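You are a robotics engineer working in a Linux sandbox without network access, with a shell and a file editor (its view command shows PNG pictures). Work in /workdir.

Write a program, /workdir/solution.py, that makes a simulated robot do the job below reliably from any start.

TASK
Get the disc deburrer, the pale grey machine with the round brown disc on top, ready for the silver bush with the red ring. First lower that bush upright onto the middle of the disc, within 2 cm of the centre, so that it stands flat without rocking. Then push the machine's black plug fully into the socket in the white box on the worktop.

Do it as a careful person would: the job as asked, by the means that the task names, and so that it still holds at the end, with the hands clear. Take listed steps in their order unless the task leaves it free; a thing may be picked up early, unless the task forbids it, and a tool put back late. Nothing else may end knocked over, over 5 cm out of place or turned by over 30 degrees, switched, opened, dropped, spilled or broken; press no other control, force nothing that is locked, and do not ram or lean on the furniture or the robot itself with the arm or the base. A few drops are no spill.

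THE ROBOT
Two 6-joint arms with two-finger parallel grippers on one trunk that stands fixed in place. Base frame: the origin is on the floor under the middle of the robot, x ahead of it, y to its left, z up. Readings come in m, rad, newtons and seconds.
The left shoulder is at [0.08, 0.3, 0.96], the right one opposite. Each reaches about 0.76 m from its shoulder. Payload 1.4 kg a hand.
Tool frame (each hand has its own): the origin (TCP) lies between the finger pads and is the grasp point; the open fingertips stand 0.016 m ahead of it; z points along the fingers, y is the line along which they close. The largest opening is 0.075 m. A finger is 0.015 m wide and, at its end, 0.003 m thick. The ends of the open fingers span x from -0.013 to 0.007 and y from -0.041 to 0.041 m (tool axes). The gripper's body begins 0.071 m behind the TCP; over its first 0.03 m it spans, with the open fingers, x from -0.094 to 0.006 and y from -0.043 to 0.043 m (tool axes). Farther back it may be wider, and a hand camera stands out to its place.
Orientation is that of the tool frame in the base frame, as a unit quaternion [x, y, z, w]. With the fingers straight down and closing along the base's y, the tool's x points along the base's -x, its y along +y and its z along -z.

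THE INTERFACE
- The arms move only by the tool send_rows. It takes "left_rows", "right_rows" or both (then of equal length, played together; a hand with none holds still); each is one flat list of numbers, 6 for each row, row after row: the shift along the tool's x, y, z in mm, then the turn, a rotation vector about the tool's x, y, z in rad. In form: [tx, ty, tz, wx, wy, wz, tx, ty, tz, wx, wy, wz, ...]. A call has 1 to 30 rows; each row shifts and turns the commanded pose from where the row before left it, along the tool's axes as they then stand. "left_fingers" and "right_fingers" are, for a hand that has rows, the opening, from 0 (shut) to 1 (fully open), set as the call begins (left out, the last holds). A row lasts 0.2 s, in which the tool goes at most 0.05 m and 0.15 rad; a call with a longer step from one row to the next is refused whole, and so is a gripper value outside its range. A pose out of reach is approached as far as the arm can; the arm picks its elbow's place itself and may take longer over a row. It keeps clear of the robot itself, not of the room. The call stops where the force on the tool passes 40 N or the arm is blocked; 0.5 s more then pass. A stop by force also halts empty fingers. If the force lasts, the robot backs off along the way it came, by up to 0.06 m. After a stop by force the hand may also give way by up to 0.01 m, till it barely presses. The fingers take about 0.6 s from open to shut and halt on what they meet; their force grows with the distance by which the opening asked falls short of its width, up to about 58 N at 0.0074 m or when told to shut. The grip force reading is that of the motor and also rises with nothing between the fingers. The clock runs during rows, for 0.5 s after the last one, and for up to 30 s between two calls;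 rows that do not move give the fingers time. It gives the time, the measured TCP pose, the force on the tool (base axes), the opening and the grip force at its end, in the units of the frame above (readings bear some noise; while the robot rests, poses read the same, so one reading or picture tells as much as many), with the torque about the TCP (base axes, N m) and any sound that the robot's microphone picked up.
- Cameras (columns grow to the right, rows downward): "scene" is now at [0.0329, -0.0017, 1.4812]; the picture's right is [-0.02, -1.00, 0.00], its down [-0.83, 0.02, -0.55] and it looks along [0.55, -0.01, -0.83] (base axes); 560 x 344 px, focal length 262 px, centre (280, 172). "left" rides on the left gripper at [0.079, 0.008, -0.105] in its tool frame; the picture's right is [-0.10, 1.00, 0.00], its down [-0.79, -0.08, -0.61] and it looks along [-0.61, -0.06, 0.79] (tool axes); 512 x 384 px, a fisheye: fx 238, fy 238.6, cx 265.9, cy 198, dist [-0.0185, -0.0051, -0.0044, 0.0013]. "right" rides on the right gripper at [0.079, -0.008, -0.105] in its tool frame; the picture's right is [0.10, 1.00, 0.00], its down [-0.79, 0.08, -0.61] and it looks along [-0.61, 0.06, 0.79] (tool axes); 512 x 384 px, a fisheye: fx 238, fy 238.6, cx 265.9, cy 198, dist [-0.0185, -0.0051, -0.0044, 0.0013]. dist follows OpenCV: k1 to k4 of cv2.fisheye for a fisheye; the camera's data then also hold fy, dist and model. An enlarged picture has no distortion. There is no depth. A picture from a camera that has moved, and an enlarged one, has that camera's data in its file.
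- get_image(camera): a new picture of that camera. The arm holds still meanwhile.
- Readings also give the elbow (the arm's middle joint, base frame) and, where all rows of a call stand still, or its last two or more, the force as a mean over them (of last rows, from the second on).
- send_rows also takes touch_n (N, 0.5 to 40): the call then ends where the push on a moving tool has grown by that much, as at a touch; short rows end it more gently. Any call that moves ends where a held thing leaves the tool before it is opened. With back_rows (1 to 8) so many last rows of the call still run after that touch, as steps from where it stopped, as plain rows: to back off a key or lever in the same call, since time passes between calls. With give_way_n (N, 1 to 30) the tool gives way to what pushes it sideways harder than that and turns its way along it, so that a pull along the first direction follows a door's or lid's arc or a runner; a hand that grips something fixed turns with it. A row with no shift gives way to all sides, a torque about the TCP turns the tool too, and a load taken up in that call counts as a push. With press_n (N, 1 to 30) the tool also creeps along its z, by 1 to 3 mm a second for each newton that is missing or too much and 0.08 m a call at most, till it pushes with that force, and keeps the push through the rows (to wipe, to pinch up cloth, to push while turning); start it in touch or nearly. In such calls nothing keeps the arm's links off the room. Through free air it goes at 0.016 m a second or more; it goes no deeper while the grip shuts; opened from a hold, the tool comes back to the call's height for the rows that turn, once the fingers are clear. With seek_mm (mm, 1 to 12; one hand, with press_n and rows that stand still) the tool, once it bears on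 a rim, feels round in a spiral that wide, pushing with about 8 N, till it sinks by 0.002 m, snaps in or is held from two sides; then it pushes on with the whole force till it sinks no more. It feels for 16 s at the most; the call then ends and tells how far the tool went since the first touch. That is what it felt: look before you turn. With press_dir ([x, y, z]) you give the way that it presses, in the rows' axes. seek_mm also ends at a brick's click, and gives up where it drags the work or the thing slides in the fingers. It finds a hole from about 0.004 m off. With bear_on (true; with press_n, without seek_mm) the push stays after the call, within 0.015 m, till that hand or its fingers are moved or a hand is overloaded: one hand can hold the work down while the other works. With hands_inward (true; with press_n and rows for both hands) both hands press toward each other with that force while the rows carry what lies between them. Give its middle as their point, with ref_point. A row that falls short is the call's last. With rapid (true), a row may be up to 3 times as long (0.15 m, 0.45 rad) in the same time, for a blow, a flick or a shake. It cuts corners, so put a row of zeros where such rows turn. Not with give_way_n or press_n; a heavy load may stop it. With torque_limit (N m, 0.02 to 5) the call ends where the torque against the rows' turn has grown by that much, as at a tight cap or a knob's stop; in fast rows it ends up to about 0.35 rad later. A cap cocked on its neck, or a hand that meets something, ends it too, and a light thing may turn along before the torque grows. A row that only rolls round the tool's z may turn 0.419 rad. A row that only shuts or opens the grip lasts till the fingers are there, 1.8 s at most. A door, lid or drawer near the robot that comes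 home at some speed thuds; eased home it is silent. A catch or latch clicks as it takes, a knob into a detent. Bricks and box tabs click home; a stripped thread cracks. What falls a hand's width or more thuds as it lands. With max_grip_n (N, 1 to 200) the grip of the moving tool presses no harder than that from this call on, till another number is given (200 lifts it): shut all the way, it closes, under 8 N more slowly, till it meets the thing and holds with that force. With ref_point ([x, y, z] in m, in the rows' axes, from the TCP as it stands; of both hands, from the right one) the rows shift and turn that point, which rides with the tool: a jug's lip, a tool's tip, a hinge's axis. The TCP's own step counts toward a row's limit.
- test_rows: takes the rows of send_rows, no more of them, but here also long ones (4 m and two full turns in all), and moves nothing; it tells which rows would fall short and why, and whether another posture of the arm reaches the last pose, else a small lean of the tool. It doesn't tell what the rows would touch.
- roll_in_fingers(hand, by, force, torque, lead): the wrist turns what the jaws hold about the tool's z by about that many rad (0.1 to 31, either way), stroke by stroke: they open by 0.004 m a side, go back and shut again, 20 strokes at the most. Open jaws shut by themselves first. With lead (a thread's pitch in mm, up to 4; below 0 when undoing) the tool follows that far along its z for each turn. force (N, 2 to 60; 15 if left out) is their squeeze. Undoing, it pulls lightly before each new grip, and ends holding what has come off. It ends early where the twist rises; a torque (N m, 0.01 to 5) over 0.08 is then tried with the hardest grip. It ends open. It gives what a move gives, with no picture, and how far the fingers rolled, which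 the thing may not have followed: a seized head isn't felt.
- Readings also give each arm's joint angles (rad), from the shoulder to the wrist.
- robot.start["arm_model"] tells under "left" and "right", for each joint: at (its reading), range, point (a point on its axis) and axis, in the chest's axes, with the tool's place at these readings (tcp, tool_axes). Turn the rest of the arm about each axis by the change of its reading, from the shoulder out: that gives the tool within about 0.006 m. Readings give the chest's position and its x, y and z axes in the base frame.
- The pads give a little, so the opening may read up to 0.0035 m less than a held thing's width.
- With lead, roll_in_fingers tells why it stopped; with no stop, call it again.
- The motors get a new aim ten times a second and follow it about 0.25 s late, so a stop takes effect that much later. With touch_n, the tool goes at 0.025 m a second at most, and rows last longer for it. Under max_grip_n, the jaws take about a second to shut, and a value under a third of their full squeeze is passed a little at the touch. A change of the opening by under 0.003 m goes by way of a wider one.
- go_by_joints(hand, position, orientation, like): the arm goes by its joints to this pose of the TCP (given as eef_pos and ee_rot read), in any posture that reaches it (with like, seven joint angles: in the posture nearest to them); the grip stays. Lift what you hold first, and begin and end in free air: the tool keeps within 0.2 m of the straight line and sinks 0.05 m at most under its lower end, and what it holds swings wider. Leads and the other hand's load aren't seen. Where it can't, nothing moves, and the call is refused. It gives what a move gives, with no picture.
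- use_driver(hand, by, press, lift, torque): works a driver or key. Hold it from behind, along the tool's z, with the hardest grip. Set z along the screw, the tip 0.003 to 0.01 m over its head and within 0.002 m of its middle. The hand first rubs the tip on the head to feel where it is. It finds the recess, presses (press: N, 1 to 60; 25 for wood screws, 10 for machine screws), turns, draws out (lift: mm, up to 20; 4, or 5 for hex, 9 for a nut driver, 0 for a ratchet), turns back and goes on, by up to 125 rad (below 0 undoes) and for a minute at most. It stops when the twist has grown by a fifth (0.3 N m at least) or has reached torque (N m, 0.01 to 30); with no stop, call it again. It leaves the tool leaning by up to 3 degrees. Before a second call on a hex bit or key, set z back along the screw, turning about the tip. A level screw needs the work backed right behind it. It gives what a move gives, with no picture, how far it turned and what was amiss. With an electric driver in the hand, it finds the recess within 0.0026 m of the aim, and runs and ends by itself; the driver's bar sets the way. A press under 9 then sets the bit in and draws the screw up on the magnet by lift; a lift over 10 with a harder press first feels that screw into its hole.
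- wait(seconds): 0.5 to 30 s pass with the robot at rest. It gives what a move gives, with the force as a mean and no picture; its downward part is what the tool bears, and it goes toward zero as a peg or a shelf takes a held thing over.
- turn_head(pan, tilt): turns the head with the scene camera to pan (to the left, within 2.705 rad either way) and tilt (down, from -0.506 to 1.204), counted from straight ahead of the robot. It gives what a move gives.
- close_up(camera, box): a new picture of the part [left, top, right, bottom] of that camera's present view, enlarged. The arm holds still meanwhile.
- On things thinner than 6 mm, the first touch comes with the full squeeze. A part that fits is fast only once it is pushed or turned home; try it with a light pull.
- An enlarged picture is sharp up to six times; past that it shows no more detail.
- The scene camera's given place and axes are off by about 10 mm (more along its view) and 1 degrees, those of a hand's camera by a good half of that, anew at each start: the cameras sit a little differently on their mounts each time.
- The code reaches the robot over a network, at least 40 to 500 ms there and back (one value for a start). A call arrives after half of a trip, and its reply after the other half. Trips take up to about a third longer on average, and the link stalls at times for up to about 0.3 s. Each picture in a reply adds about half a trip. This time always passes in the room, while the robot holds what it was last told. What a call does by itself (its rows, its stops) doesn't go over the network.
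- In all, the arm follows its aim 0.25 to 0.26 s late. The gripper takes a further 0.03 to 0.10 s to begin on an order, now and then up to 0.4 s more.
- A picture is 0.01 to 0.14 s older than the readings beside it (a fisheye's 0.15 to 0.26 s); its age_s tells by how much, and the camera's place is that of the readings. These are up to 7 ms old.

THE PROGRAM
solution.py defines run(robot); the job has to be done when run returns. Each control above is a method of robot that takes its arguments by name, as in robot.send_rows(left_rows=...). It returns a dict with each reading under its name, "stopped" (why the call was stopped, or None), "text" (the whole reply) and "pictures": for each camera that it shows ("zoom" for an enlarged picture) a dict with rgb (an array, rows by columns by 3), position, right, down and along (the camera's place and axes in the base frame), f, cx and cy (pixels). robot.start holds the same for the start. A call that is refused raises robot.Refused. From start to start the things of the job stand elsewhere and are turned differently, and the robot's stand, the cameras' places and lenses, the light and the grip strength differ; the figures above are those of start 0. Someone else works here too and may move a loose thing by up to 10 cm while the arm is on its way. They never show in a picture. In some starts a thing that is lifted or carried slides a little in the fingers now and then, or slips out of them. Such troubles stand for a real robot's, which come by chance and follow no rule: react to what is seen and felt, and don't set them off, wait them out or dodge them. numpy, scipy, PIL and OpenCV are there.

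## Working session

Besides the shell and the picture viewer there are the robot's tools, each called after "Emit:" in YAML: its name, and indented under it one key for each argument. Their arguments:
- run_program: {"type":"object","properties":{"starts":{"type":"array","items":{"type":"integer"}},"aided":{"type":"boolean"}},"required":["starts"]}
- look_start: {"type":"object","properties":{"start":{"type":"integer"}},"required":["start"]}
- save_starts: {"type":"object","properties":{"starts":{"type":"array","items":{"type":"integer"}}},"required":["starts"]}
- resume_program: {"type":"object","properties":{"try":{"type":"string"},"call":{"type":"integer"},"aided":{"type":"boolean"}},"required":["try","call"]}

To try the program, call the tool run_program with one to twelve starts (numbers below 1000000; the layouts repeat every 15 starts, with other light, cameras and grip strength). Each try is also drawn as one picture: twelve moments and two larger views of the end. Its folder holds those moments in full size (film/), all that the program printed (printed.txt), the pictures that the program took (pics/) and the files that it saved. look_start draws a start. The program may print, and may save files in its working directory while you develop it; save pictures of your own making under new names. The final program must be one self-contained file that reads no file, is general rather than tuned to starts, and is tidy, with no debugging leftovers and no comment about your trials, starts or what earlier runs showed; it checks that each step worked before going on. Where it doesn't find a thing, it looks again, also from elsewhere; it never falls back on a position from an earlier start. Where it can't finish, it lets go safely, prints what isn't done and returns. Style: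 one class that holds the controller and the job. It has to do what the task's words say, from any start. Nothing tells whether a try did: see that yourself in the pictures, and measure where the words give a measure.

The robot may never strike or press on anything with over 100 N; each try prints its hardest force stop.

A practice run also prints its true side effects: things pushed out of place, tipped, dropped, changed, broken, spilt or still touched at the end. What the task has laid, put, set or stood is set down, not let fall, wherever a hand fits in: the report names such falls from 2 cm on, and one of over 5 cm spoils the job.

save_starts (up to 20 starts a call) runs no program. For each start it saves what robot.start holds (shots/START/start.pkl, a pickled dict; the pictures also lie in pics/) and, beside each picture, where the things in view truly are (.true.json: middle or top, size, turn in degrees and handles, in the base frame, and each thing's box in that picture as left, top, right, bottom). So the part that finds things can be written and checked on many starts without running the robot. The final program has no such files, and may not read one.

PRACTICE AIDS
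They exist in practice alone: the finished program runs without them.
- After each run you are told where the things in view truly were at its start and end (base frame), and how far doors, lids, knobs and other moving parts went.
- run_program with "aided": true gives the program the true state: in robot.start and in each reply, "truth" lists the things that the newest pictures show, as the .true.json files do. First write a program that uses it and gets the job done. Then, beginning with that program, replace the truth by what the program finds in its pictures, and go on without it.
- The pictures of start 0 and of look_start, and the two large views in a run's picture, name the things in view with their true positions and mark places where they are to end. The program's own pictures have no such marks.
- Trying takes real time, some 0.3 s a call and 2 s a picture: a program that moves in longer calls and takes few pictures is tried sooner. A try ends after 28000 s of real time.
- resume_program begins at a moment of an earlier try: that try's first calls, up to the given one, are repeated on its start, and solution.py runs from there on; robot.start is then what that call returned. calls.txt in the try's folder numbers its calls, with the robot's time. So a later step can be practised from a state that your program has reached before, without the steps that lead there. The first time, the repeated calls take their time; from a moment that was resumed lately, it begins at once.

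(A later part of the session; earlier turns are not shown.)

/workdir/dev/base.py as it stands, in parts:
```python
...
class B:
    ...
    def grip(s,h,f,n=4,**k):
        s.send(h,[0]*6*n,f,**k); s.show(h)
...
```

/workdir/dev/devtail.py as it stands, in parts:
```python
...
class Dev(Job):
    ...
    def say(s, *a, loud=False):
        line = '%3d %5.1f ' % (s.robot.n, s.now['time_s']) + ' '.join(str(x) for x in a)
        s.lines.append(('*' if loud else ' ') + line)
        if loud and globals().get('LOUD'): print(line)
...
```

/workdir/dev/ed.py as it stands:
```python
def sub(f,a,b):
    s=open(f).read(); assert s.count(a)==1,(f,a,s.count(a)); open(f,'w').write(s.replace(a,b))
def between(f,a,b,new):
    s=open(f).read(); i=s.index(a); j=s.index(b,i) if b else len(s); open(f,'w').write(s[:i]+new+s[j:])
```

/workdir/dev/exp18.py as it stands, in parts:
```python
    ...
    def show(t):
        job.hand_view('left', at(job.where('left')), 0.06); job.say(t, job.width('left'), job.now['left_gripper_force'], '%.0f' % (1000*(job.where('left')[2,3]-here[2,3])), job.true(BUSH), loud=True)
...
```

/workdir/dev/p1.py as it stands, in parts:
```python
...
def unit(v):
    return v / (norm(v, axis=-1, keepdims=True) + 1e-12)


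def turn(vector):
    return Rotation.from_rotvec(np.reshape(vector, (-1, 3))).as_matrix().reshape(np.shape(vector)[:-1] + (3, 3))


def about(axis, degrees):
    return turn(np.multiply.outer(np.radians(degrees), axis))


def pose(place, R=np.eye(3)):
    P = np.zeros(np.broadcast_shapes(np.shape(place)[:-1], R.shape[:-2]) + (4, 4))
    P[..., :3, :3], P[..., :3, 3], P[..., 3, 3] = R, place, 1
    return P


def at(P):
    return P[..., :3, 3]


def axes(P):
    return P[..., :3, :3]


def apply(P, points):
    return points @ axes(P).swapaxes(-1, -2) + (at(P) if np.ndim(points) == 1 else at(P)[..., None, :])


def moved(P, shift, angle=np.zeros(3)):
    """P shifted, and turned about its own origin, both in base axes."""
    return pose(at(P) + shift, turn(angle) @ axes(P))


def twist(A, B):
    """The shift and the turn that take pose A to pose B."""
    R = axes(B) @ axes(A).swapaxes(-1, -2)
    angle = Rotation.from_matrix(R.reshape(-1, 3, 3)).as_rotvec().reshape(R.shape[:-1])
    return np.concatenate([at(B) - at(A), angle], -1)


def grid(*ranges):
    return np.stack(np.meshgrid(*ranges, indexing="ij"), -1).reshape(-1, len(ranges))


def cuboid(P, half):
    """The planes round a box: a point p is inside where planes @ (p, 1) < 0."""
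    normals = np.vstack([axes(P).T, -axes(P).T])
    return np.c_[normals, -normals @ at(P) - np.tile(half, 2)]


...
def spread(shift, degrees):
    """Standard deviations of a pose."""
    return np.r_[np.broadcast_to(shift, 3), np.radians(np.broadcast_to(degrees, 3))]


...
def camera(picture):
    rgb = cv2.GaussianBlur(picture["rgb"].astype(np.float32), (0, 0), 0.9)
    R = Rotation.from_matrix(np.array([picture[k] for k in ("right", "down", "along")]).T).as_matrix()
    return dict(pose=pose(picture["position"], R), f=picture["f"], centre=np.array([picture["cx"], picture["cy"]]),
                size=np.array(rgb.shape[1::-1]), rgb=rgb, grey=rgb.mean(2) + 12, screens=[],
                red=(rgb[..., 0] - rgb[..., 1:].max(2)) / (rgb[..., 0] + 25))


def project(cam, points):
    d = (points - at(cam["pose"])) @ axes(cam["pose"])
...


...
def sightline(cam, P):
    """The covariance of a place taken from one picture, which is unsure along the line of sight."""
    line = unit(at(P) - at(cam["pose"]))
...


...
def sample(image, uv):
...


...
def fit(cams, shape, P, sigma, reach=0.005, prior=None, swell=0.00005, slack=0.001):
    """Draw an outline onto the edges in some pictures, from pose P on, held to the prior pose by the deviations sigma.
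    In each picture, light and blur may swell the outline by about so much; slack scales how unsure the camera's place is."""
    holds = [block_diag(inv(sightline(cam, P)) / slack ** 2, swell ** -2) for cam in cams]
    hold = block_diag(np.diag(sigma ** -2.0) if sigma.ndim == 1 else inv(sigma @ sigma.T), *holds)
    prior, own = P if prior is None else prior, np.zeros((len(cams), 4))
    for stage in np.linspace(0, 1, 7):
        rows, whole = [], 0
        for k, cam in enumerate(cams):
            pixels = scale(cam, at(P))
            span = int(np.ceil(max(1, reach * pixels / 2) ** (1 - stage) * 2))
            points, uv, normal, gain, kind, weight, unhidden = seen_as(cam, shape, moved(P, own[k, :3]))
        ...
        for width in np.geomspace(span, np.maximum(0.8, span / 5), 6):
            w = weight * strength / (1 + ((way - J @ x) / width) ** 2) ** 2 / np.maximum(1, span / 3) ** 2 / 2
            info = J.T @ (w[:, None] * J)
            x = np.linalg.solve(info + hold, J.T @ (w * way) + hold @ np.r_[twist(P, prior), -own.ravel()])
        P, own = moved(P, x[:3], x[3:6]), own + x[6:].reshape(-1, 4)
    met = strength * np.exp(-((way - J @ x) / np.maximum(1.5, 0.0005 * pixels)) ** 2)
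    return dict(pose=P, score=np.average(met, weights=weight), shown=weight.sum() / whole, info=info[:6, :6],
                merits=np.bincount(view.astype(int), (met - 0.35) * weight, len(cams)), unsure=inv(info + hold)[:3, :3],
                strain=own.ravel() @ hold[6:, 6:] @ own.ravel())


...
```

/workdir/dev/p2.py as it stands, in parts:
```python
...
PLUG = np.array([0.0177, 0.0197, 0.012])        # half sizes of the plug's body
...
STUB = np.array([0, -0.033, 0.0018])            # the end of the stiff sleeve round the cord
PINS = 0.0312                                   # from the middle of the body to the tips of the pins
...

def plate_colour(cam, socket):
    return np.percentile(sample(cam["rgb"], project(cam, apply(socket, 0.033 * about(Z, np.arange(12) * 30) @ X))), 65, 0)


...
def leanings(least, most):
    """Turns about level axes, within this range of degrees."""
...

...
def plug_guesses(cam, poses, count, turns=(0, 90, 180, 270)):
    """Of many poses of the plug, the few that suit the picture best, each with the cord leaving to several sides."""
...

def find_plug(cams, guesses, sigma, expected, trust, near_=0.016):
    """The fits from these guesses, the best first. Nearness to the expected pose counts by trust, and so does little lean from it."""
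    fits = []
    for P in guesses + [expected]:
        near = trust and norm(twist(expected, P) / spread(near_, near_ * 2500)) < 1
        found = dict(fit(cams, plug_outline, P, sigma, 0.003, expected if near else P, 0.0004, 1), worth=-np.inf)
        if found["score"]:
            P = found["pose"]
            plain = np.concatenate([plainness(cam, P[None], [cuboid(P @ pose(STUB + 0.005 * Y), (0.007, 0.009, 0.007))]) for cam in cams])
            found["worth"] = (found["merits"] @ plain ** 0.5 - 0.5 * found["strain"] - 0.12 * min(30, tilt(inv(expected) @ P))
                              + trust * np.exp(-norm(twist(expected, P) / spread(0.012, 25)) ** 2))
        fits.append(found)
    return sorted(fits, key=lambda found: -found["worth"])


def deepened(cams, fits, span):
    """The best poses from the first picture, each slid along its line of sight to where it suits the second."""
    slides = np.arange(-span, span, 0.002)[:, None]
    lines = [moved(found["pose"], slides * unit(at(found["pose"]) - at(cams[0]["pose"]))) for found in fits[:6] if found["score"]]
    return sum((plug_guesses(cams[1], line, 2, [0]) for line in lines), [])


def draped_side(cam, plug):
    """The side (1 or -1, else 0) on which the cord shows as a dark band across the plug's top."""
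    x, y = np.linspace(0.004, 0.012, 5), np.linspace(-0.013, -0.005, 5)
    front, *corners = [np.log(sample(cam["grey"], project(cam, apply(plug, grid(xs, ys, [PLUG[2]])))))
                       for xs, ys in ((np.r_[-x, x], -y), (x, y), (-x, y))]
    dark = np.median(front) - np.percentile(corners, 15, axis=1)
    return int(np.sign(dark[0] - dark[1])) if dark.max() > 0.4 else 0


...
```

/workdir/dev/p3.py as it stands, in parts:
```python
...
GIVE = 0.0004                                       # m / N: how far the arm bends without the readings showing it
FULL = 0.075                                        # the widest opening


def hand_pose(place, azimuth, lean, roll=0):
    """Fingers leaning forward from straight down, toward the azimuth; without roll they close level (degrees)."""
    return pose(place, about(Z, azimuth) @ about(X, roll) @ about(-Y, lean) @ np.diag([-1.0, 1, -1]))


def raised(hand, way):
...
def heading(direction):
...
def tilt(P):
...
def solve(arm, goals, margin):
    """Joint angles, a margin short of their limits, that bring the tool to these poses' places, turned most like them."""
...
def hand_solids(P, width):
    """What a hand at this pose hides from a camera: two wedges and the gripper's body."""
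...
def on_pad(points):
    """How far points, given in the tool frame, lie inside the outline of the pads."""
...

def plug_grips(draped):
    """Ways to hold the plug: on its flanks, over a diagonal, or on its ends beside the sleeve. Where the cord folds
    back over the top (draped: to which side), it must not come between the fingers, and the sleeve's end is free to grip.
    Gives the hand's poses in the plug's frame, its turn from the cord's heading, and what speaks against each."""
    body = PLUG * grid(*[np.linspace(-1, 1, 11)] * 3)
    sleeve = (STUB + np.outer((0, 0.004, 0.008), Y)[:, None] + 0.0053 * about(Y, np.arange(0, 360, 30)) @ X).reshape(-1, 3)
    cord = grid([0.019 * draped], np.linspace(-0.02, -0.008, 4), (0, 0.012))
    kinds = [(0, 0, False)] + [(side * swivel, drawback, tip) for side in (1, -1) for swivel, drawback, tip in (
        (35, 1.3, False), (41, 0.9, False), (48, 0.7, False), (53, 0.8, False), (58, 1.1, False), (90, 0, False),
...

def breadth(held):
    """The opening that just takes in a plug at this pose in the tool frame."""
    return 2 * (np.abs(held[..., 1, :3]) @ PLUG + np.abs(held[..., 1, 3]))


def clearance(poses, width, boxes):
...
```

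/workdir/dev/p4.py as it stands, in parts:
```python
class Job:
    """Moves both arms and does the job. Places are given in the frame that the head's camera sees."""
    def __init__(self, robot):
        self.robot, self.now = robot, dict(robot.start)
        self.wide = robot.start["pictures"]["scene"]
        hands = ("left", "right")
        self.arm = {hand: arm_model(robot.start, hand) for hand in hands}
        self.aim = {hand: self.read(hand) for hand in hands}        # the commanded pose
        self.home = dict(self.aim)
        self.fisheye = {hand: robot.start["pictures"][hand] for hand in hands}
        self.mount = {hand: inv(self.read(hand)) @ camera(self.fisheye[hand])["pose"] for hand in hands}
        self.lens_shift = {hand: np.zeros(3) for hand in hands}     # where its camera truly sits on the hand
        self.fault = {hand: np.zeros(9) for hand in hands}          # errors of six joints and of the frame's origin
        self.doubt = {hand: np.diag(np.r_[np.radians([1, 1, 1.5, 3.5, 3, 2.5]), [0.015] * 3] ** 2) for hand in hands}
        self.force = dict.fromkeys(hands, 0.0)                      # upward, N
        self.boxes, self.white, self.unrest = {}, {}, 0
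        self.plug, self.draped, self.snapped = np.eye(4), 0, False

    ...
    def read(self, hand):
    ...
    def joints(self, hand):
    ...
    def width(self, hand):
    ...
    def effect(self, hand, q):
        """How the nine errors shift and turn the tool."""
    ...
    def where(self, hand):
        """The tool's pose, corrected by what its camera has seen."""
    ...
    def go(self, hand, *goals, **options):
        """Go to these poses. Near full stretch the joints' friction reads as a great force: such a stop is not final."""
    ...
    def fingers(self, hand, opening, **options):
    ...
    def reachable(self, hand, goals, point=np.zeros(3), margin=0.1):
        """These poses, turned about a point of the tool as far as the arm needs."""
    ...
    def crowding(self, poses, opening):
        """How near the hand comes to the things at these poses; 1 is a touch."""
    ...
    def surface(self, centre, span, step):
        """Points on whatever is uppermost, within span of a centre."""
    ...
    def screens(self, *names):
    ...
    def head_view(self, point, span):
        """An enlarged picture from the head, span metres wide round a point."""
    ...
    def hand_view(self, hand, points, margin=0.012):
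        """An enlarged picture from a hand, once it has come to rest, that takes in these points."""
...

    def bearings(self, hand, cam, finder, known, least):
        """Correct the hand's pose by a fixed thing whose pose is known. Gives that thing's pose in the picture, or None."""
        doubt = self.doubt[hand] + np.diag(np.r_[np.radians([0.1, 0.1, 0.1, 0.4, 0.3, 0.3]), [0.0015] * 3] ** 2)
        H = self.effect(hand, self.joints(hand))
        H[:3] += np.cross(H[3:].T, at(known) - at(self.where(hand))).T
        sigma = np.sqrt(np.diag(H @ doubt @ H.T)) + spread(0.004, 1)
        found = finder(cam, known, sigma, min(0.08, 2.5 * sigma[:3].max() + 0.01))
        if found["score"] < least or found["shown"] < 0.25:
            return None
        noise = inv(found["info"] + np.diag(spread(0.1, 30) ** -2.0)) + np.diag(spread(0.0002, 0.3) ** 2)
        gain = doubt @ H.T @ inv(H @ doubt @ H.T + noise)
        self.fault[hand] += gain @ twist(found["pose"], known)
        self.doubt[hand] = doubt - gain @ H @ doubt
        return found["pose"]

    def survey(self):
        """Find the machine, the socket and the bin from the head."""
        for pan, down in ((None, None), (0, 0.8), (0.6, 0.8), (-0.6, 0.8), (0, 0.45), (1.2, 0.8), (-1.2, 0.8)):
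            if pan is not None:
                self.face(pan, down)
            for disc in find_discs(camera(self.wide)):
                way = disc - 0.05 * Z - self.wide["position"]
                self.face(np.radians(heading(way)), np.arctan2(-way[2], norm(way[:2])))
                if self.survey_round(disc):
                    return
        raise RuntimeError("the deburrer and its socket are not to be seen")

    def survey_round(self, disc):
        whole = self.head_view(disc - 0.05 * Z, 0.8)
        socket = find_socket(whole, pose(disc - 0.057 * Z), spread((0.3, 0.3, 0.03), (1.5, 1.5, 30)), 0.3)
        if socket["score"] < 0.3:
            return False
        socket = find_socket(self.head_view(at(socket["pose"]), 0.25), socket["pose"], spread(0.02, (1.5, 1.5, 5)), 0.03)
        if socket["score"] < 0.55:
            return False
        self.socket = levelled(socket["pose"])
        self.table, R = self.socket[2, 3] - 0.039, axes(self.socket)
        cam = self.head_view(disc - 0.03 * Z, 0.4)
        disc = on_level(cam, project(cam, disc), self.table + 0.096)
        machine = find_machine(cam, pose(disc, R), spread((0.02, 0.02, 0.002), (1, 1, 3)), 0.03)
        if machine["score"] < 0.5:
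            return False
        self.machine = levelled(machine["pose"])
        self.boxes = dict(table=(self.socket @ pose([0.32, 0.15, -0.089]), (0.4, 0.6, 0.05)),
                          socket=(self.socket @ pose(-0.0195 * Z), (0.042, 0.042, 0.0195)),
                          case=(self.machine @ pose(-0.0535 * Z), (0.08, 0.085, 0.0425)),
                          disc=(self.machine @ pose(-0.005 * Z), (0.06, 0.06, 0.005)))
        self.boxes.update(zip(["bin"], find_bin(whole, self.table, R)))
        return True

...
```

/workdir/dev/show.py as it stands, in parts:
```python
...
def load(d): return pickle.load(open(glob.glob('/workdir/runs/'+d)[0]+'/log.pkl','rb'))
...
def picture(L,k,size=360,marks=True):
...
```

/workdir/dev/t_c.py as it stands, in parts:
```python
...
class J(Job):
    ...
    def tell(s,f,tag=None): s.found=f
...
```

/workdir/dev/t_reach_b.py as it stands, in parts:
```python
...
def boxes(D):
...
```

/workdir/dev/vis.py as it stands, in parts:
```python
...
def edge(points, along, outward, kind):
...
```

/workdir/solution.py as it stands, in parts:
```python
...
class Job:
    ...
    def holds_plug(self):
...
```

View /workdir/dev/t.png

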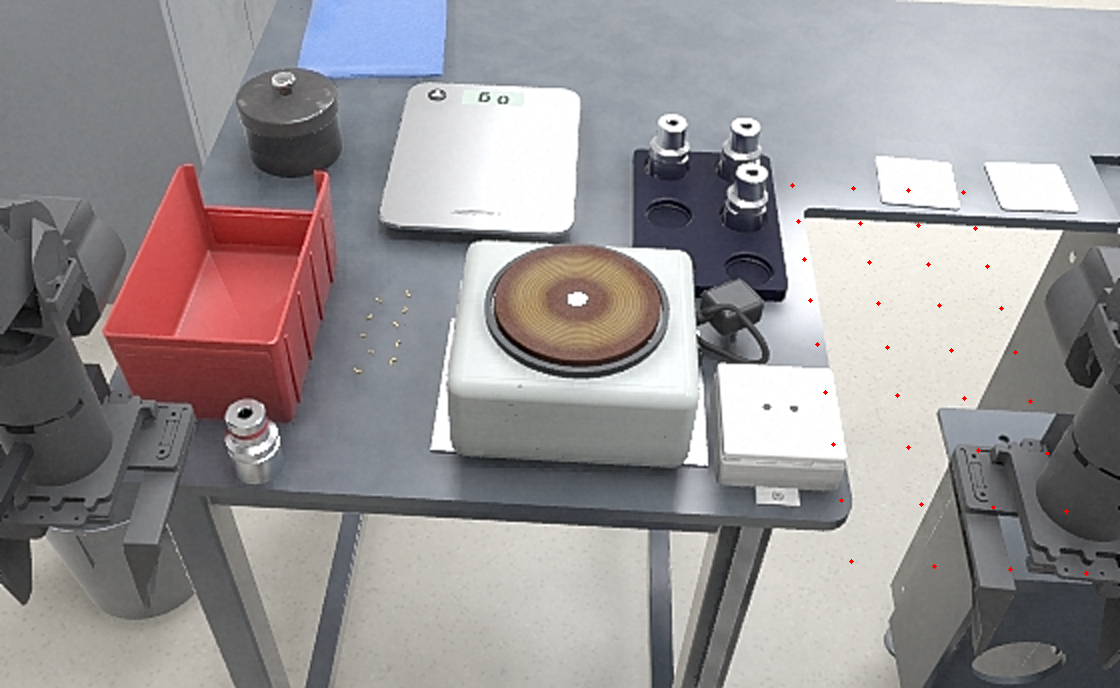

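```bash
cd /workdir/dev; cat > /tmp/e3.py <<'E'
exec(open('/workdir/dev/ed.py').read())
# --- p1: camera doubt, shifts
sub('p1.py', 'screens=[],\n', 'screens=[], doubt=np.zeros((3, 3)),\n')
sub('p1.py', 'block_diag(inv(sightline(cam, P)) / slack ** 2, swell ** -2)', 'block_diag(inv(sightline(cam, P) + cam["doubt"]) / slack ** 2, swell ** -2)')
sub('p1.py', "strain=own.ravel() @ hold[6:, 6:] @ own.ravel())", "shifts=own[:, :3], strain=own.ravel() @ hold[6:, 6:] @ own.ravel())")
# --- p2
sub('p2.py',"def find_plug(cams, guesses, sigma, expected, trust, near_=0.016):","def find_plug(cams, guesses, sigma, expected, trust):")
sub('p2.py',"spread(near_, near_ * 2500)) < 1","spread(0.008, 20)) < 1")
between('p2.py', "def deepened(", "def draped_side", '''def deepened(first, second, fits, span):
    """The best poses from one picture, each slid along its line of sight to where it suits a second picture."""
    slides = np.arange(-span, span, 0.002)[:, None]
    lines = [moved(found["pose"], slides * unit(at(found["pose"]) - at(first["pose"]))) for found in fits]
    return sum((plug_guesses(second, line, 2, [0]) for line in lines), [])


''')
sub('p2.py', "def plate_colour(", '''def find_edge(cam, P):
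    """Where along y the worktop ends, beside and behind the socket's box that stands at P."""
    along, across = np.linspace(0.07, 0.22, 30), np.arange(-0.15, -0.044, 0.0005)
    strip = sample(cam["rgb"], project(cam, apply(P, grid(along, across, [0])))).reshape(len(along), -1, 3)
    return across[np.median(norm(np.gradient(strip, axis=1), axis=2), axis=0).argmax()]


def plate_colour(''')
# --- p3
between('p3.py', "def plug_grips(", "def breadth", '''def pad_cost(hands, kind, draped):
    """What speaks against these poses of the hand, in the plug's frame, for a kind of grip: too little of the plug
    between the pads, or a finger on the sleeve or on the cord, where that folds back over the top (draped: to which side)."""
    body, across = PLUG * grid(*[np.linspace(-1, 1, 7)] * 3), hand_pose(0 * Z, kind[0] - 90, 0, kind[1])[:3, 1]
    sleeve = (STUB + np.outer((0, 0.006, 0.012), Y)[:, None] + 0.0053 * about(Y, np.arange(0, 360, 45)) @ X).reshape(-1, 3)
    cord = np.vstack([grid((-0.005, 0.005), (-0.04, -0.05), (-0.004, 0.004)), grid([0.024 * draped], (-0.02, -0.009), (0, 0.014))])
    reach, to_tool, cost = (body @ across).max(), inv(hands), kind[2]
    for side in (1, -1):
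        inside = on_pad(apply(to_tool, body[side * body @ across > reach - 0.0005]))
        share = (1 / (1 + np.exp((0.002 - inside) / 0.001))).mean(-1)
        cost = cost + 3 * np.exp(-inside.max(-1) / 0.002) + 0.008 / (share + 0.02) ** 2
    spared = np.vstack([sleeve, cord])
    spared = spared[np.abs(spared @ across) > reach - 0.001]
    return cost + 3 * np.exp(on_pad(apply(to_tool, spared)).max(-1, initial=-1) / 0.002)


def plug_grips(draped):
    """The hand's best poses in the plug's frame for each kind of grip and each lean, the kinds' numbers and the costs."""
    lean, depth, ahead = np.meshgrid(np.arange(-60, 101, 5), np.arange(-0.01, 0.015, 0.004), np.arange(-0.03, 0.021, 0.002), indexing="ij")
    grips = []
    for k, (swivel, roll, drawback) in enumerate(GRIPS):
        level = about(Z, swivel - 90) @ about(X, roll)
        hands = hand_pose((ahead[..., None] * X - depth[..., None] * Z) @ level.T, swivel - 90, lean, roll) @ pose([-0.007, 0, -0.016])
        cost = pad_cost(hands, GRIPS[k], draped) + (depth / 0.03) ** 2 + 1e-3 * ahead
        best = (cost == cost.min(-1, keepdims=True)) & (cost < np.minimum(5, cost.min((1, 2), keepdims=True) + 0.6))
        grips.append((hands[best], np.full(best.sum(), k), cost[best]))
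    return [np.concatenate(part) for part in zip(*grips)]


''')
sub('p3.py', "FULL = 0.075                                        # the widest opening\n", '''FULL = 0.075                                        # the widest opening

# Kinds of grip on the plug: the hand's turn from the cord's heading, its roll, and what speaks against that kind.
# They lie on the flanks, on the ends beside the sleeve, over the upright edges, and over the long edges.
GRIPS = [(swivel + back, roll, drawback) for back in (0, 180) for swivel, roll, drawback in (
    (0, 0, 0), (90, 0, 0), (35, 0, 1.5), (-35, 0, 1.5), (41, 0, 1.1), (-41, 0, 1.1), (48, 0, 0.9), (-48, 0, 0.9),
    (53, 0, 1.2), (-53, 0, 1.2), (0, 32, 1.5), (0, -32, 1.5))]
''')
# --- p4
sub('p4.py', '''        self.boxes = dict(table=(self.socket @ pose([0.32, 0.15, -0.089]), (0.4, 0.6, 0.05)),
''', '''        self.edge = find_edge(whole, self.socket @ pose(-0.039 * Z))
        self.boxes = dict(table=(self.socket @ pose([0.3, self.edge + 0.4, -0.089]), (0.4, 0.4, 0.05)),
                          beyond=(self.socket @ pose([0.3, self.edge - 0.4, -0.089]), (0.4, 0.3, 0.05)),
''')
between('p4.py', "    def bearings(self", "    def survey(self)", '''    def lever(self, hand, point):
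        """How the nine errors shift and turn a point that rides with the tool."""
        H = self.effect(hand, self.joints(hand))
        H[:3] += np.cross(H[3:].T, point - at(self.where(hand))).T
        return H

    def bearings(self, hand, cam, finder, known, least):
        """Correct the hand's pose by a fixed thing whose pose is known; the greater the correction, the clearer it must show.
        Gives that thing's pose in the picture, or None."""
        self.doubt[hand] += np.diag(np.r_[np.radians([0.1, 0.1, 0.1, 0.4, 0.3, 0.3]), [0.0015] * 3] ** 2)
        doubt, H = self.doubt[hand], self.lever(hand, at(known))
        sigma = np.sqrt(np.diag(H @ doubt @ H.T)) + spread(0.004, 1)
        found = finder(cam, known, sigma, min(0.08, 2.5 * sigma[:3].max() + 0.01))
        if found["shown"] < 0.25:
            return None
        noise = inv(found["info"] + np.diag(spread(0.1, 30) ** -2.0)) + np.diag(spread(0.0002, 0.3) ** 2)
        weight, miss = inv(H @ doubt @ H.T + noise), twist(found["pose"], known)
        if found["score"] < min(0.65, least + 0.015 * miss @ weight @ miss):
            return None
        self.fault[hand] += doubt @ H.T @ weight @ miss
        self.doubt[hand] = doubt - doubt @ H.T @ weight @ H @ doubt
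        return found["pose"]

''')
E
python3 /tmp/e3.py; cat > p6.py <<'E'

    # ------------------------------------------------------------ seeing the plug

    def socket_bearings(self, margin=0.012):
        corners = apply(self.socket, grid((-0.042, 0.042), (-0.042, 0.042), [0]))
        cam = self.hand_view("right", corners, margin)
        cam["screens"] += [cuboid(self.plug, PLUG + 0.002), *self.screens("case")]
        socket = self.bearings("right", cam, find_socket, self.socket, 0.45)
        if socket is not None:
            self.white["right"] = plate_colour(cam, socket)
        return socket is not None

    def plug_views(self, point, span, wide=0.15):
        """Pictures of a point from the right hand and from the head."""
        hand, head, H = self.hand_view("right", point, span), self.head_view(point, wide), self.lever("right", point)[:3]
        hand.update(white=self.white["right"], doubt=H @ self.doubt["right"] @ H.T)
        head.update(white=self.white["scene"], screens=hand_solids(self.where("right"), self.width("right")))
        for cam in (hand, head):
            cam["screens"] += self.screens("socket", "case")
        return hand, head

    def plug_in(self, cams, guesses, sigma, trust, least):
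        """Take the plug's pose from the best fit to both pictures, and correct the hand's pose by it. Tells whether it shows."""
        found = find_plug(cams, guesses, sigma, self.plug, trust)[0]
        self.tell(found)  # dev
        if found["score"] < 0.5 or found["worth"] < least:
            return False
        self.plug, self.unsure = found["pose"], found["unsure"]
        share = np.linalg.solve(cams[0]["doubt"] + sightline(cams[0], self.plug), found["shifts"][0])
        self.fault["right"] -= self.doubt["right"] @ self.lever("right", at(self.plug))[:3].T @ share
        return True

    def plug_poses(self, span, step, leans):
        """Poses near the plug's last one: on the worktop with each range of lean, on the socket's box, and in the socket."""
        places, turns = self.surface(at(self.plug), span, step), about(Z, np.arange(0, 180, 15))
        low, plate = places[places[:, 2] < self.table + 0.01], places[np.abs(places[:, 2] - self.socket[2, 3]) < 0.001]
        groups = [resting(low, leanings(*lean)[:, None] @ turns) for lean in leans]
        return groups + [resting(plate, leanings(*leans[0])[:, None] @ turns), self.seat(np.arange(0, 0.02, 0.002))]

    def locate_plug(self):
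        """Search all that the cord reaches, with the hand aside: from the head, and for the distance from the hand."""
        centre, sigma = at(self.socket) + [0.06, -0.01, 0], spread((0.005, 0.005, 0.002), 8)
        for place, azimuth in (([-0.03, -0.14, 0.11], 60), ([-0.1, -0.14, 0.13], 40), ([-0.05, -0.18, 0.08], 55)):
            self.go("right", self.reachable("right", hand_pose(at(self.socket) + place, azimuth, 45), margin=0.25))
            self.tag = 'aside'  # dev
            if not self.socket_bearings(0.05):
                continue
            self.tag = 'head'  # dev
            head, self.plug = self.plug_views(centre, 0.11, 0.3)[1], pose(centre)
            guesses = sum((plug_guesses(head, poses, 6) for poses in self.plug_poses(0.11, 0.004, [(0, 0), (10, 45), (50, 100)])), [])
            fits = [found for found in find_plug([head], guesses, sigma, self.plug, 0)[:8] if found["score"]]
            if fits:
                self.tell(fits[0])  # dev
                self.tag = 'head2'  # dev
                cams = self.plug_views(at(fits[0]["pose"]), 0.07, 0.2)
                if self.plug_in(cams, [found["pose"] for found in fits] + deepened(head, cams[0], fits, 0.06), spread(0.005, 8), 0, 12):
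                    self.draped = draped_side(cams[1], self.plug)
                    return
        raise RuntimeError("the plug is not to be seen")

    def plug_at_hand(self, span):
        """Look for the plug near its last place."""
        self.socket_bearings()
        cams, offsets = self.plug_views(at(self.plug), 0.035 + span), np.arange(-0.008, 0.009, 0.002)
        near = moved(self.plug, grid(offsets, offsets) @ cams[0]["pose"][:3, :2].T)
        guesses = sum((plug_guesses(cams[0], poses, 6) for poses in [near] + self.plug_poses(span, 0.004, [(0, 45)])), [])
        return self.plug_in(cams, guesses, spread(0.002, 6), 6, 9)

    def plug_in_fingers(self):
        """Find how the plug lies in the fingers. It is most apt to have swung between them."""
        self.plug = self.where("right") @ self.plug_held
        self.socket_bearings()
        here, held = self.where("right"), moved(self.plug_held, -self.plug_held[1, 3] * Y)
        offsets, swings, skews = np.arange(-0.012, 0.013, 0.003), np.radians(np.arange(-30, 31, 10)), np.radians([-14, 0, 14])
        poses = here @ moved(held, grid(offsets, [-0.002, 0.002], offsets)[:, None], grid(skews, swings, skews)).reshape(-1, 4, 4)
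        self.plug = here @ self.plug_held
        cams = self.plug_views(at(self.plug) - 0.005 * Z, 0.045)
        if not (self.holds_plug() and self.plug_in(cams, sum((plug_guesses(cam, poses, 8, [0]) for cam in cams), []), spread(0.004, 5), 4, 9)):
            return False
        self.say('held', _mm(twist(self.plug_held, inv(self.where("right")) @ self.plug)), self.width('right'))  # dev
        self.plug_held = inv(self.where("right")) @ self.plug
        return True

    def pins(self, known=()):
        """Where the plug's pins end, from the middle of the socket, given that they end at zero on the known axes."""
        tips, known = apply(self.plug, -PINS * Z) - at(self.socket), list(known)
        return tips - self.unsure[:, known] @ inv(self.unsure[np.ix_(known, known)]) @ tips[known]

    def sunk(self):
        """How deep the pins are in the socket."""
        shift = self.pins((0, 1)) - self.pins()
        agrees = shift @ inv(self.unsure + 0.0012 ** 2 * np.eye(3)) @ shift < 12
        return -self.pins((0, 1))[2] * (agrees and tilt(self.plug) < 18 and abs(self.cord_heading(self.plug)) < 15)

    # ------------------------------------------------------------ planning a grip on the plug

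    def cord_heading(self, plug):
        """How far a plug is turned from its seat, counted the way that does not wind the cord round it."""
        return (heading(-axes(self.socket).T @ plug[:3, 1]) + 140) % 360 - 140

    def seat(self, depth=0.0):
        """The plug's pose on the middle of the socket, with the cord leaving to the back and the pins so deep."""
        return self.socket @ pose(np.multiply.outer(PINS - depth, Z), about(Z, 90))

    def ledges(self):
        """Poses in which the plug can be left for a new grip: its pins hook over the worktop's edge against the cord's pull."""
        along, spin = grid((0.072, 0.085, 0.098), (168, 180, 192)).T
        return self.socket @ pose(np.outer(along, X) + [0, self.edge - 0.007, PLUG[2] - 0.039], about(Z, spin))

    def misfit(self, plugs, held, degrees):
        """What speaks against giving a plug that is held like this these poses: how far askew it has to be, and want of room."""
        hands = self.reachable("right", plugs @ inv(held), apply(held, -PINS * Z))
        askew = twist(plugs, hands @ held) / spread(0.005, degrees)
        return (askew ** 2).sum(-1) + self.crowding(hands, breadth(held) + 0.004)

    def seating(self, held):
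        return self.misfit(self.seat(0.004), held, (7, 7, 4))

    def resting(self, held):
        return self.misfit(self.ledges()[:, None], held, 12)

    def plan_plug(self, tried):
        """Choose a grip that the hand can take where the plug is, and keep into the socket or else to the worktop's edge.
        The fingers may come a little askew: the plug turns to them as they shut. Gives the hand's pose and its opening."""
        grips, kind, cost = plug_grips(self.draped)
        use = (self.plug @ grips)[:, 2, 2] < -0.1
        grips, kind, cost = grips[use], kind[use], cost[use]
        lean = np.degrees(np.arctan2(-grips[:, 2, 0], -grips[:, 2, 2]))
        direct = self.seating(inv(grips)) + ((lean - 35) / np.where(lean > 35, 24, 60)) ** 2
        sequel = np.minimum(direct, self.resting(inv(grips)).min(0) + self.detour)
        k, yaw, roll = grid(np.flatnonzero(sequel < sequel.min() + 12), np.arange(-18, 19, 6), np.arange(-15, 16, 5)).T
        swivel, rolled = np.array(GRIPS)[kind[k], :2].T
        later = sequel[k] + (yaw / np.where(swivel % 180 == 0, 18, np.where(swivel % 90 == 0, 12, 1))) ** 2
        later += (roll / np.where((swivel % 90 == 0) & (rolled == 0), 16, 9)) ** 2
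        use = np.argsort(later + cost[k])[:30000]
        k, later = k[use], later[use]
        skews = pose(0 * Z, about(Z, yaw[use]) @ turn(np.radians(roll[use])[:, None] * (about(Z, swivel[use]) @ Y)))
        hands = self.plug @ skews @ grips[k]
        for margin, slack in ((0.07, 0.04), (0.25, 0.09)):
            later += (norm(twist(hands, self.reachable("right", hands, margin=margin)), axis=1) / slack) ** 2
        later += 0.2 * norm(twist(self.where("right"), hands)[:, 3:], axis=1)
        for before in tried:
            later += 0.7 * np.exp(-(norm(twist(before, hands) / spread(0.02, 15), axis=1)) ** 2)
        use = np.argsort(later + cost[k] + np.sqrt(self.crowding(hands, breadth(inv(hands) @ self.plug) + 0.008)))[:300]
        shifts, spare = pose(grid(np.arange(-0.006, 0.007, 0.002), [0], np.arange(-0.004, 0.005, 0.002))), np.arange(0.007, 0.021, 0.003)
        hands, k = hands[use, None] @ shifts, k[use]
        pads = np.array([pad_cost(inv(self.plug) @ hand, GRIPS[n], self.draped) for hand, n in zip(hands, kind[k])])
        openings = np.minimum(breadth(inv(hands) @ self.plug)[..., None] + spare, FULL)
        total = (later[use, None] + pads + (norm(at(shifts), axis=1) / 0.015) ** 2)[..., None] + 2 * np.exp(-spare / 0.005)
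        total += self.crowding(hands[:, :, None], openings)
        best = np.unravel_index(total.argmin(), total.shape)
        grip, self.plug_held = hands[best[:2]], inv(grips[k[best[0]]] @ shifts[best[1]])
        slants = np.linspace(0, 0.6, 7)
        ways = unit(Z - grip[:3, 1] * grip[2, 1]) + np.outer(slants, np.cross(Z, grip[:3, 1]))
        path = moved(grip, np.arange(0.01, 0.07, 0.01)[:, None, None] * ways)
        self.way_in = ways[np.argmin(self.crowding(path, openings[best]).sum(0) + slants)]
        n = k[best[0]]; sk = np.degrees(twist(inv(self.plug_held), inv(self.plug) @ grip)[3:]); self.say('plan e %.0f kind %s lean %.0f yaw %.0f roll %.0f az %.0f open %.0f slant %.1f gap %.1f pads %.1f %s %.1f cost %.2f' % (self.cord_heading(self.plug), GRIPS[kind[n]][:2], lean[n], sk[2], sk[:2] @ (about(Z, GRIPS[kind[n]][0]) @ Y)[:2], (heading(grip[:3, 1]) + 90) % 360 - 180, openings[best] * 1000, norm(self.way_in[:2]), 1000 * clearance(grip, openings[best], self.boxes.values()), pads[best[:2]], 'seat' if direct[n] == sequel[n] else 'ledge', sequel[n], total.min()), _mm(at(inv(self.plug_held))), loud=True)  # dev
        return grip, openings[best]

E
sed -n '/    def before(self/,$p' old/v69/p6.py >> p6.py
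sed -i 's/self.plug, self.draped, self.snapped = np.eye(4), 0, False/self.plug, self.draped, self.snapped, self.detour = np.eye(4), 0, False, 4/' p4.py
cat > t_plan.py <<'E'
exec(open('/workdir/dev/show.py').read().split("if __name__")[0])
exec(open('/workdir/dev/p4.py').read()+open('/workdir/dev/p5.py').read()+open('/workdir/dev/p6.py').read())
def _mm(t): return np.round(t * [1000, 1000, 1000, 57.3, 57.3, 57.3][:len(t)], 1)
Job.tell=lambda *a: None
Job.say=lambda s,*a,**k: print(s.name,*a,flush=True)
lay=[(75,30,-91),(73,-13,-99),(109,7,-55),(94,12,-65),(89,9,-1),(81,-19,141),(95,7,64),(72,-16,-78),(85,-5,137),(103,2,-117),(92,-35,24),(109,26,122),(114,11,6),(106,-4,-87),(87,-32,193)]
def layout(k):
    name=k; hang=k[-1]=='h'; k=int(k.rstrip('h'))
    d={1:'028_start5',5:'028_start5',13:'024_start13',8:'028_start8',10:'033_start10',14:'028_start8',9:'028_start9'}.get(k,'028_start11')
    job=Job.__new__(Job); job.__dict__.update(load(d)["state"]); job.now=job.last; x,y,e=lay[k]; job.name='%3s'%name
    job.plug=job.socket@pose([x/1000,y/1000,-0.0078],about(Z,90+e)); job.boxes['bush']=(job.machine@pose(0.029*Z),(0.018,0.018,0.029))
    job.draped={8:-1,14:-1,11:1}.get(k,0); job.edge=-0.0525; job.detour=4
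    job.boxes.update(table=(job.socket @ pose([0.3, job.edge + 0.4, -0.089]), (0.4, 0.4, 0.05)),beyond=(job.socket @ pose([0.3, job.edge - 0.4, -0.089]), (0.4, 0.3, 0.05)))
    if hang: job.plug=job.socket@pose([0.082,-0.061,-0.040],about(Z,180)@about(X,-25))@pose(0.0103*Z); job.draped=0; job.detour=10
    return job,e
def one(k):
    job,e=layout(k); t=time.time(); job.plan_plug([]); return time.time()-t
if __name__=='__main__':
    from multiprocessing import Pool
    with Pool(2) as p: print('time %.1f'%max(p.map(one,sys.argv[1:] or [str(k) for k in range(15)]+['5h','11h','14h'],1)))
E
OMP_NUM_THREADS=1 python3 t_plan.py | sort -n
```

```text
  0 plan e -91 kind (90, 0) lean 35 yaw -0 roll -15 az -2 open 54 slant 0.3 gap -3.9 pads 1.7 seat 0.1 cost 5.42 [-23.4   0.   11.1]
time 15.3
  1 plan e -99 kind (90, 0) lean 45 yaw 0 roll 5 az -9 open 60 slant 0.1 gap 3.3 pads 1.2 seat 4.2 cost 6.13 [-22.9   0.   11.7]
  2 plan e -55 kind (90, 0) lean 35 yaw -6 roll -0 az 28 open 62 slant 0.0 gap 12.0 pads 0.6 seat 0.1 cost 1.29 [-22.3   0.    1.5]
  3 plan e -65 kind (90, 0) lean 35 yaw 0 roll -0 az 24 open 58 slant 0.0 gap 5.8 pads 0.9 seat 0.1 cost 1.50 [-23.4   0.    7.1]
  4 plan e -1 kind (0, 0) lean 35 yaw 6 roll -5 az 4 open 54 slant 0.1 gap 7.4 pads 0.1 seat 0.1 cost 1.04 [-0.   5.1  2. ]
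  5 plan e 141 kind (233, 0) lean 45 yaw -0 roll -0 az 14 open 72 slant 0.0 gap 14.3 pads 1.5 ledge 4.3 cost 5.96 [ 2.4 -1.8 12.8]
 5h plan e 90 kind (-41, 0) lean 35 yaw -0 roll 10 az 49 open 72 slant 0.1 gap 3.2 pads 1.8 seat 1.4 cost 5.42 [ 3.6  4.1 15.1]
  6 plan e 64 kind (0, 0) lean 45 yaw 0 roll 5 az 63 open 56 slant 0.1 gap 7.9 pads 0.1 seat 0.2 cost 0.82 [ 0.  -7.6  2.3]
  7 plan e -78 kind (90, 0) lean 35 yaw -6 roll -5 az 5 open 64 slant 0.1 gap 1.7 pads 0.8 seat 0.1 cost 2.23 [-21.8   0.    8.3]
  8 plan e 137 kind (0, 0) lean 5 yaw -6 roll 10 az 132 open 62 slant 0.2 gap 8.4 pads 0.4 seat 0.3 cost 2.08 [-0.  18.3  8.7]
  9 plan e -117 kind (90, 0) lean 25 yaw -6 roll -15 az -33 open 61 slant 0.3 gap 1.9 pads 0.8 seat 0.8 cost 3.82 [-25.3   0.    5.3]
 10 plan e 24 kind (0, 0) lean 30 yaw -0 roll 0 az 25 open 54 slant 0.0 gap 17.2 pads 0.1 seat 0.1 cost 0.39 [ 0.  -4.1  3.4]
 11 plan e 122 kind (0, -32) lean 25 yaw 0 roll 5 az 121 open 56 slant 0.6 gap 4.6 pads 1.9 seat 0.9 cost 3.88 [ 4.  10.4  6.3]
11h plan e 90 kind (-48, 0) lean 30 yaw -0 roll -0 az 44 open 69 slant 0.3 gap 7.0 pads 1.0 seat 0.1 cost 1.55 [ 3.7  3.3 13.1]
 12 plan e 6 kind (0, 0) lean 40 yaw 6 roll -0 az 11 open 55 slant 0.0 gap 8.2 pads 0.2 seat 0.1 cost 0.98 [-0.  12.7  6.7]
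 13 plan e -87 kind (90, 0) lean 45 yaw -0 roll -0 az 3 open 58 slant 0.0 gap 12.3 pads 0.8 seat 3.5 cost 4.45 [-24.4   0.   -0.6]
 14 plan e 193 kind (90, 0) lean 15 yaw 6 roll -10 az -70 open 65 slant 0.2 gap 11.2 pads 0.6 seat 0.2 cost 2.12 [16.7  0.   2.7]
14h plan e 90 kind (0, 0) lean 20 yaw -0 roll 5 az 88 open 56 slant 0.1 gap 9.9 pads 0.2 seat 0.1 cost 0.63 [-0.  12.1  4.9]
```

```bash
cd /workdir/dev; python3 - <<'E'
exec(open('/workdir/dev/show.py').read().split("if __name__")[0])
L=load('069_start8'); st=L['state']; S=at(st['socket'])
ls=[l for l in open('/workdir/runs/069_start8/lines.txt') if 147<=int(l[1:4])<=157]; print(''.join(l[:120].rstrip()+'\n' for l in ls))
t0,t1=float(ls[0][4:10])-1,float(ls[-1][4:11])
for h,aim,read,where,q,F,w,t in st['moves']:
    if t0<=t<=t1: print('%.1f'%t,np.round((at(where)-S)*1000,1),'lead',np.round((at(aim)-at(read))*1000,1),np.round(np.degrees(q)),np.round(F))
E
```

```text
 147 300.2 plug low 0.58 1.00 w21 [ 83.5  -7.6 -18.7] yaw -128 tilt 11 TRUE [ 84. -10. -16.] yaw -132.0 tilt 1
 151 310.4 settle right False 4 [-5.6 -2.1 -8.7 -0.5  1.8 -0.4] lead [-13.2  -0.9   5.   -0.6   2.8   0.1]
 155 317.3 settle right False 4 [ 3.8  1.6  0.4  0.2 -1.1  0.3] lead [-38.   -8.6 -10.3  -2.3   9.3  -0.4]
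*155 317.3 at [3.8 1.6 0.4] TRUE [ 84. -10. -16.] yaw -132.0 tilt 1

305.0 [ 93.4 -26.   21.5] lead [ 0.1  2.3 -5.2] [  13.   55.   34.   77.   76. -115.] [-5. -2. -1.]
307.2 [105.7 -22.3  16. ] lead [-11.5  -0.8  -9.2] [  13.   58.   30.   76.   76. -114.] [-12.  -3.  -4.]
308.6 [100.8 -23.6   7.2] lead [-18.6  -2.8  -4.6] [  13.   59.   30.   77.   76. -114.] [5. 1. 0.]
310.4 [ 88.4 -27.6   0.9] lead [-13.2  -0.9   5. ] [  13.   58.   33.   78.   76. -114.] [-10.  -2.  -4.]
312.6 [104.4 -22.   14.3] lead [-21.1  -2.4 -12. ] [  13.   58.   30.   76.   75. -114.] [-9. -2. -3.]
314.2 [ 99.3 -22.3  -0.8] lead [-24.7  -4.2  -8.5] [  13.   60.   30.   77.   76. -114.] [ 2.  1. -1.]
315.4 [105.7 -21.1   0.2] lead [-34.1  -6.8 -10.9] [  13.   60.   29.   76.   75. -114.] [-2.  0. -3.]
317.3 [ 99.9 -22.2  -1.7] lead [-38.   -8.6 -10.3] [  13.   60.   30.   77.   76. -115.] [-16.  -4.  -6.]
```

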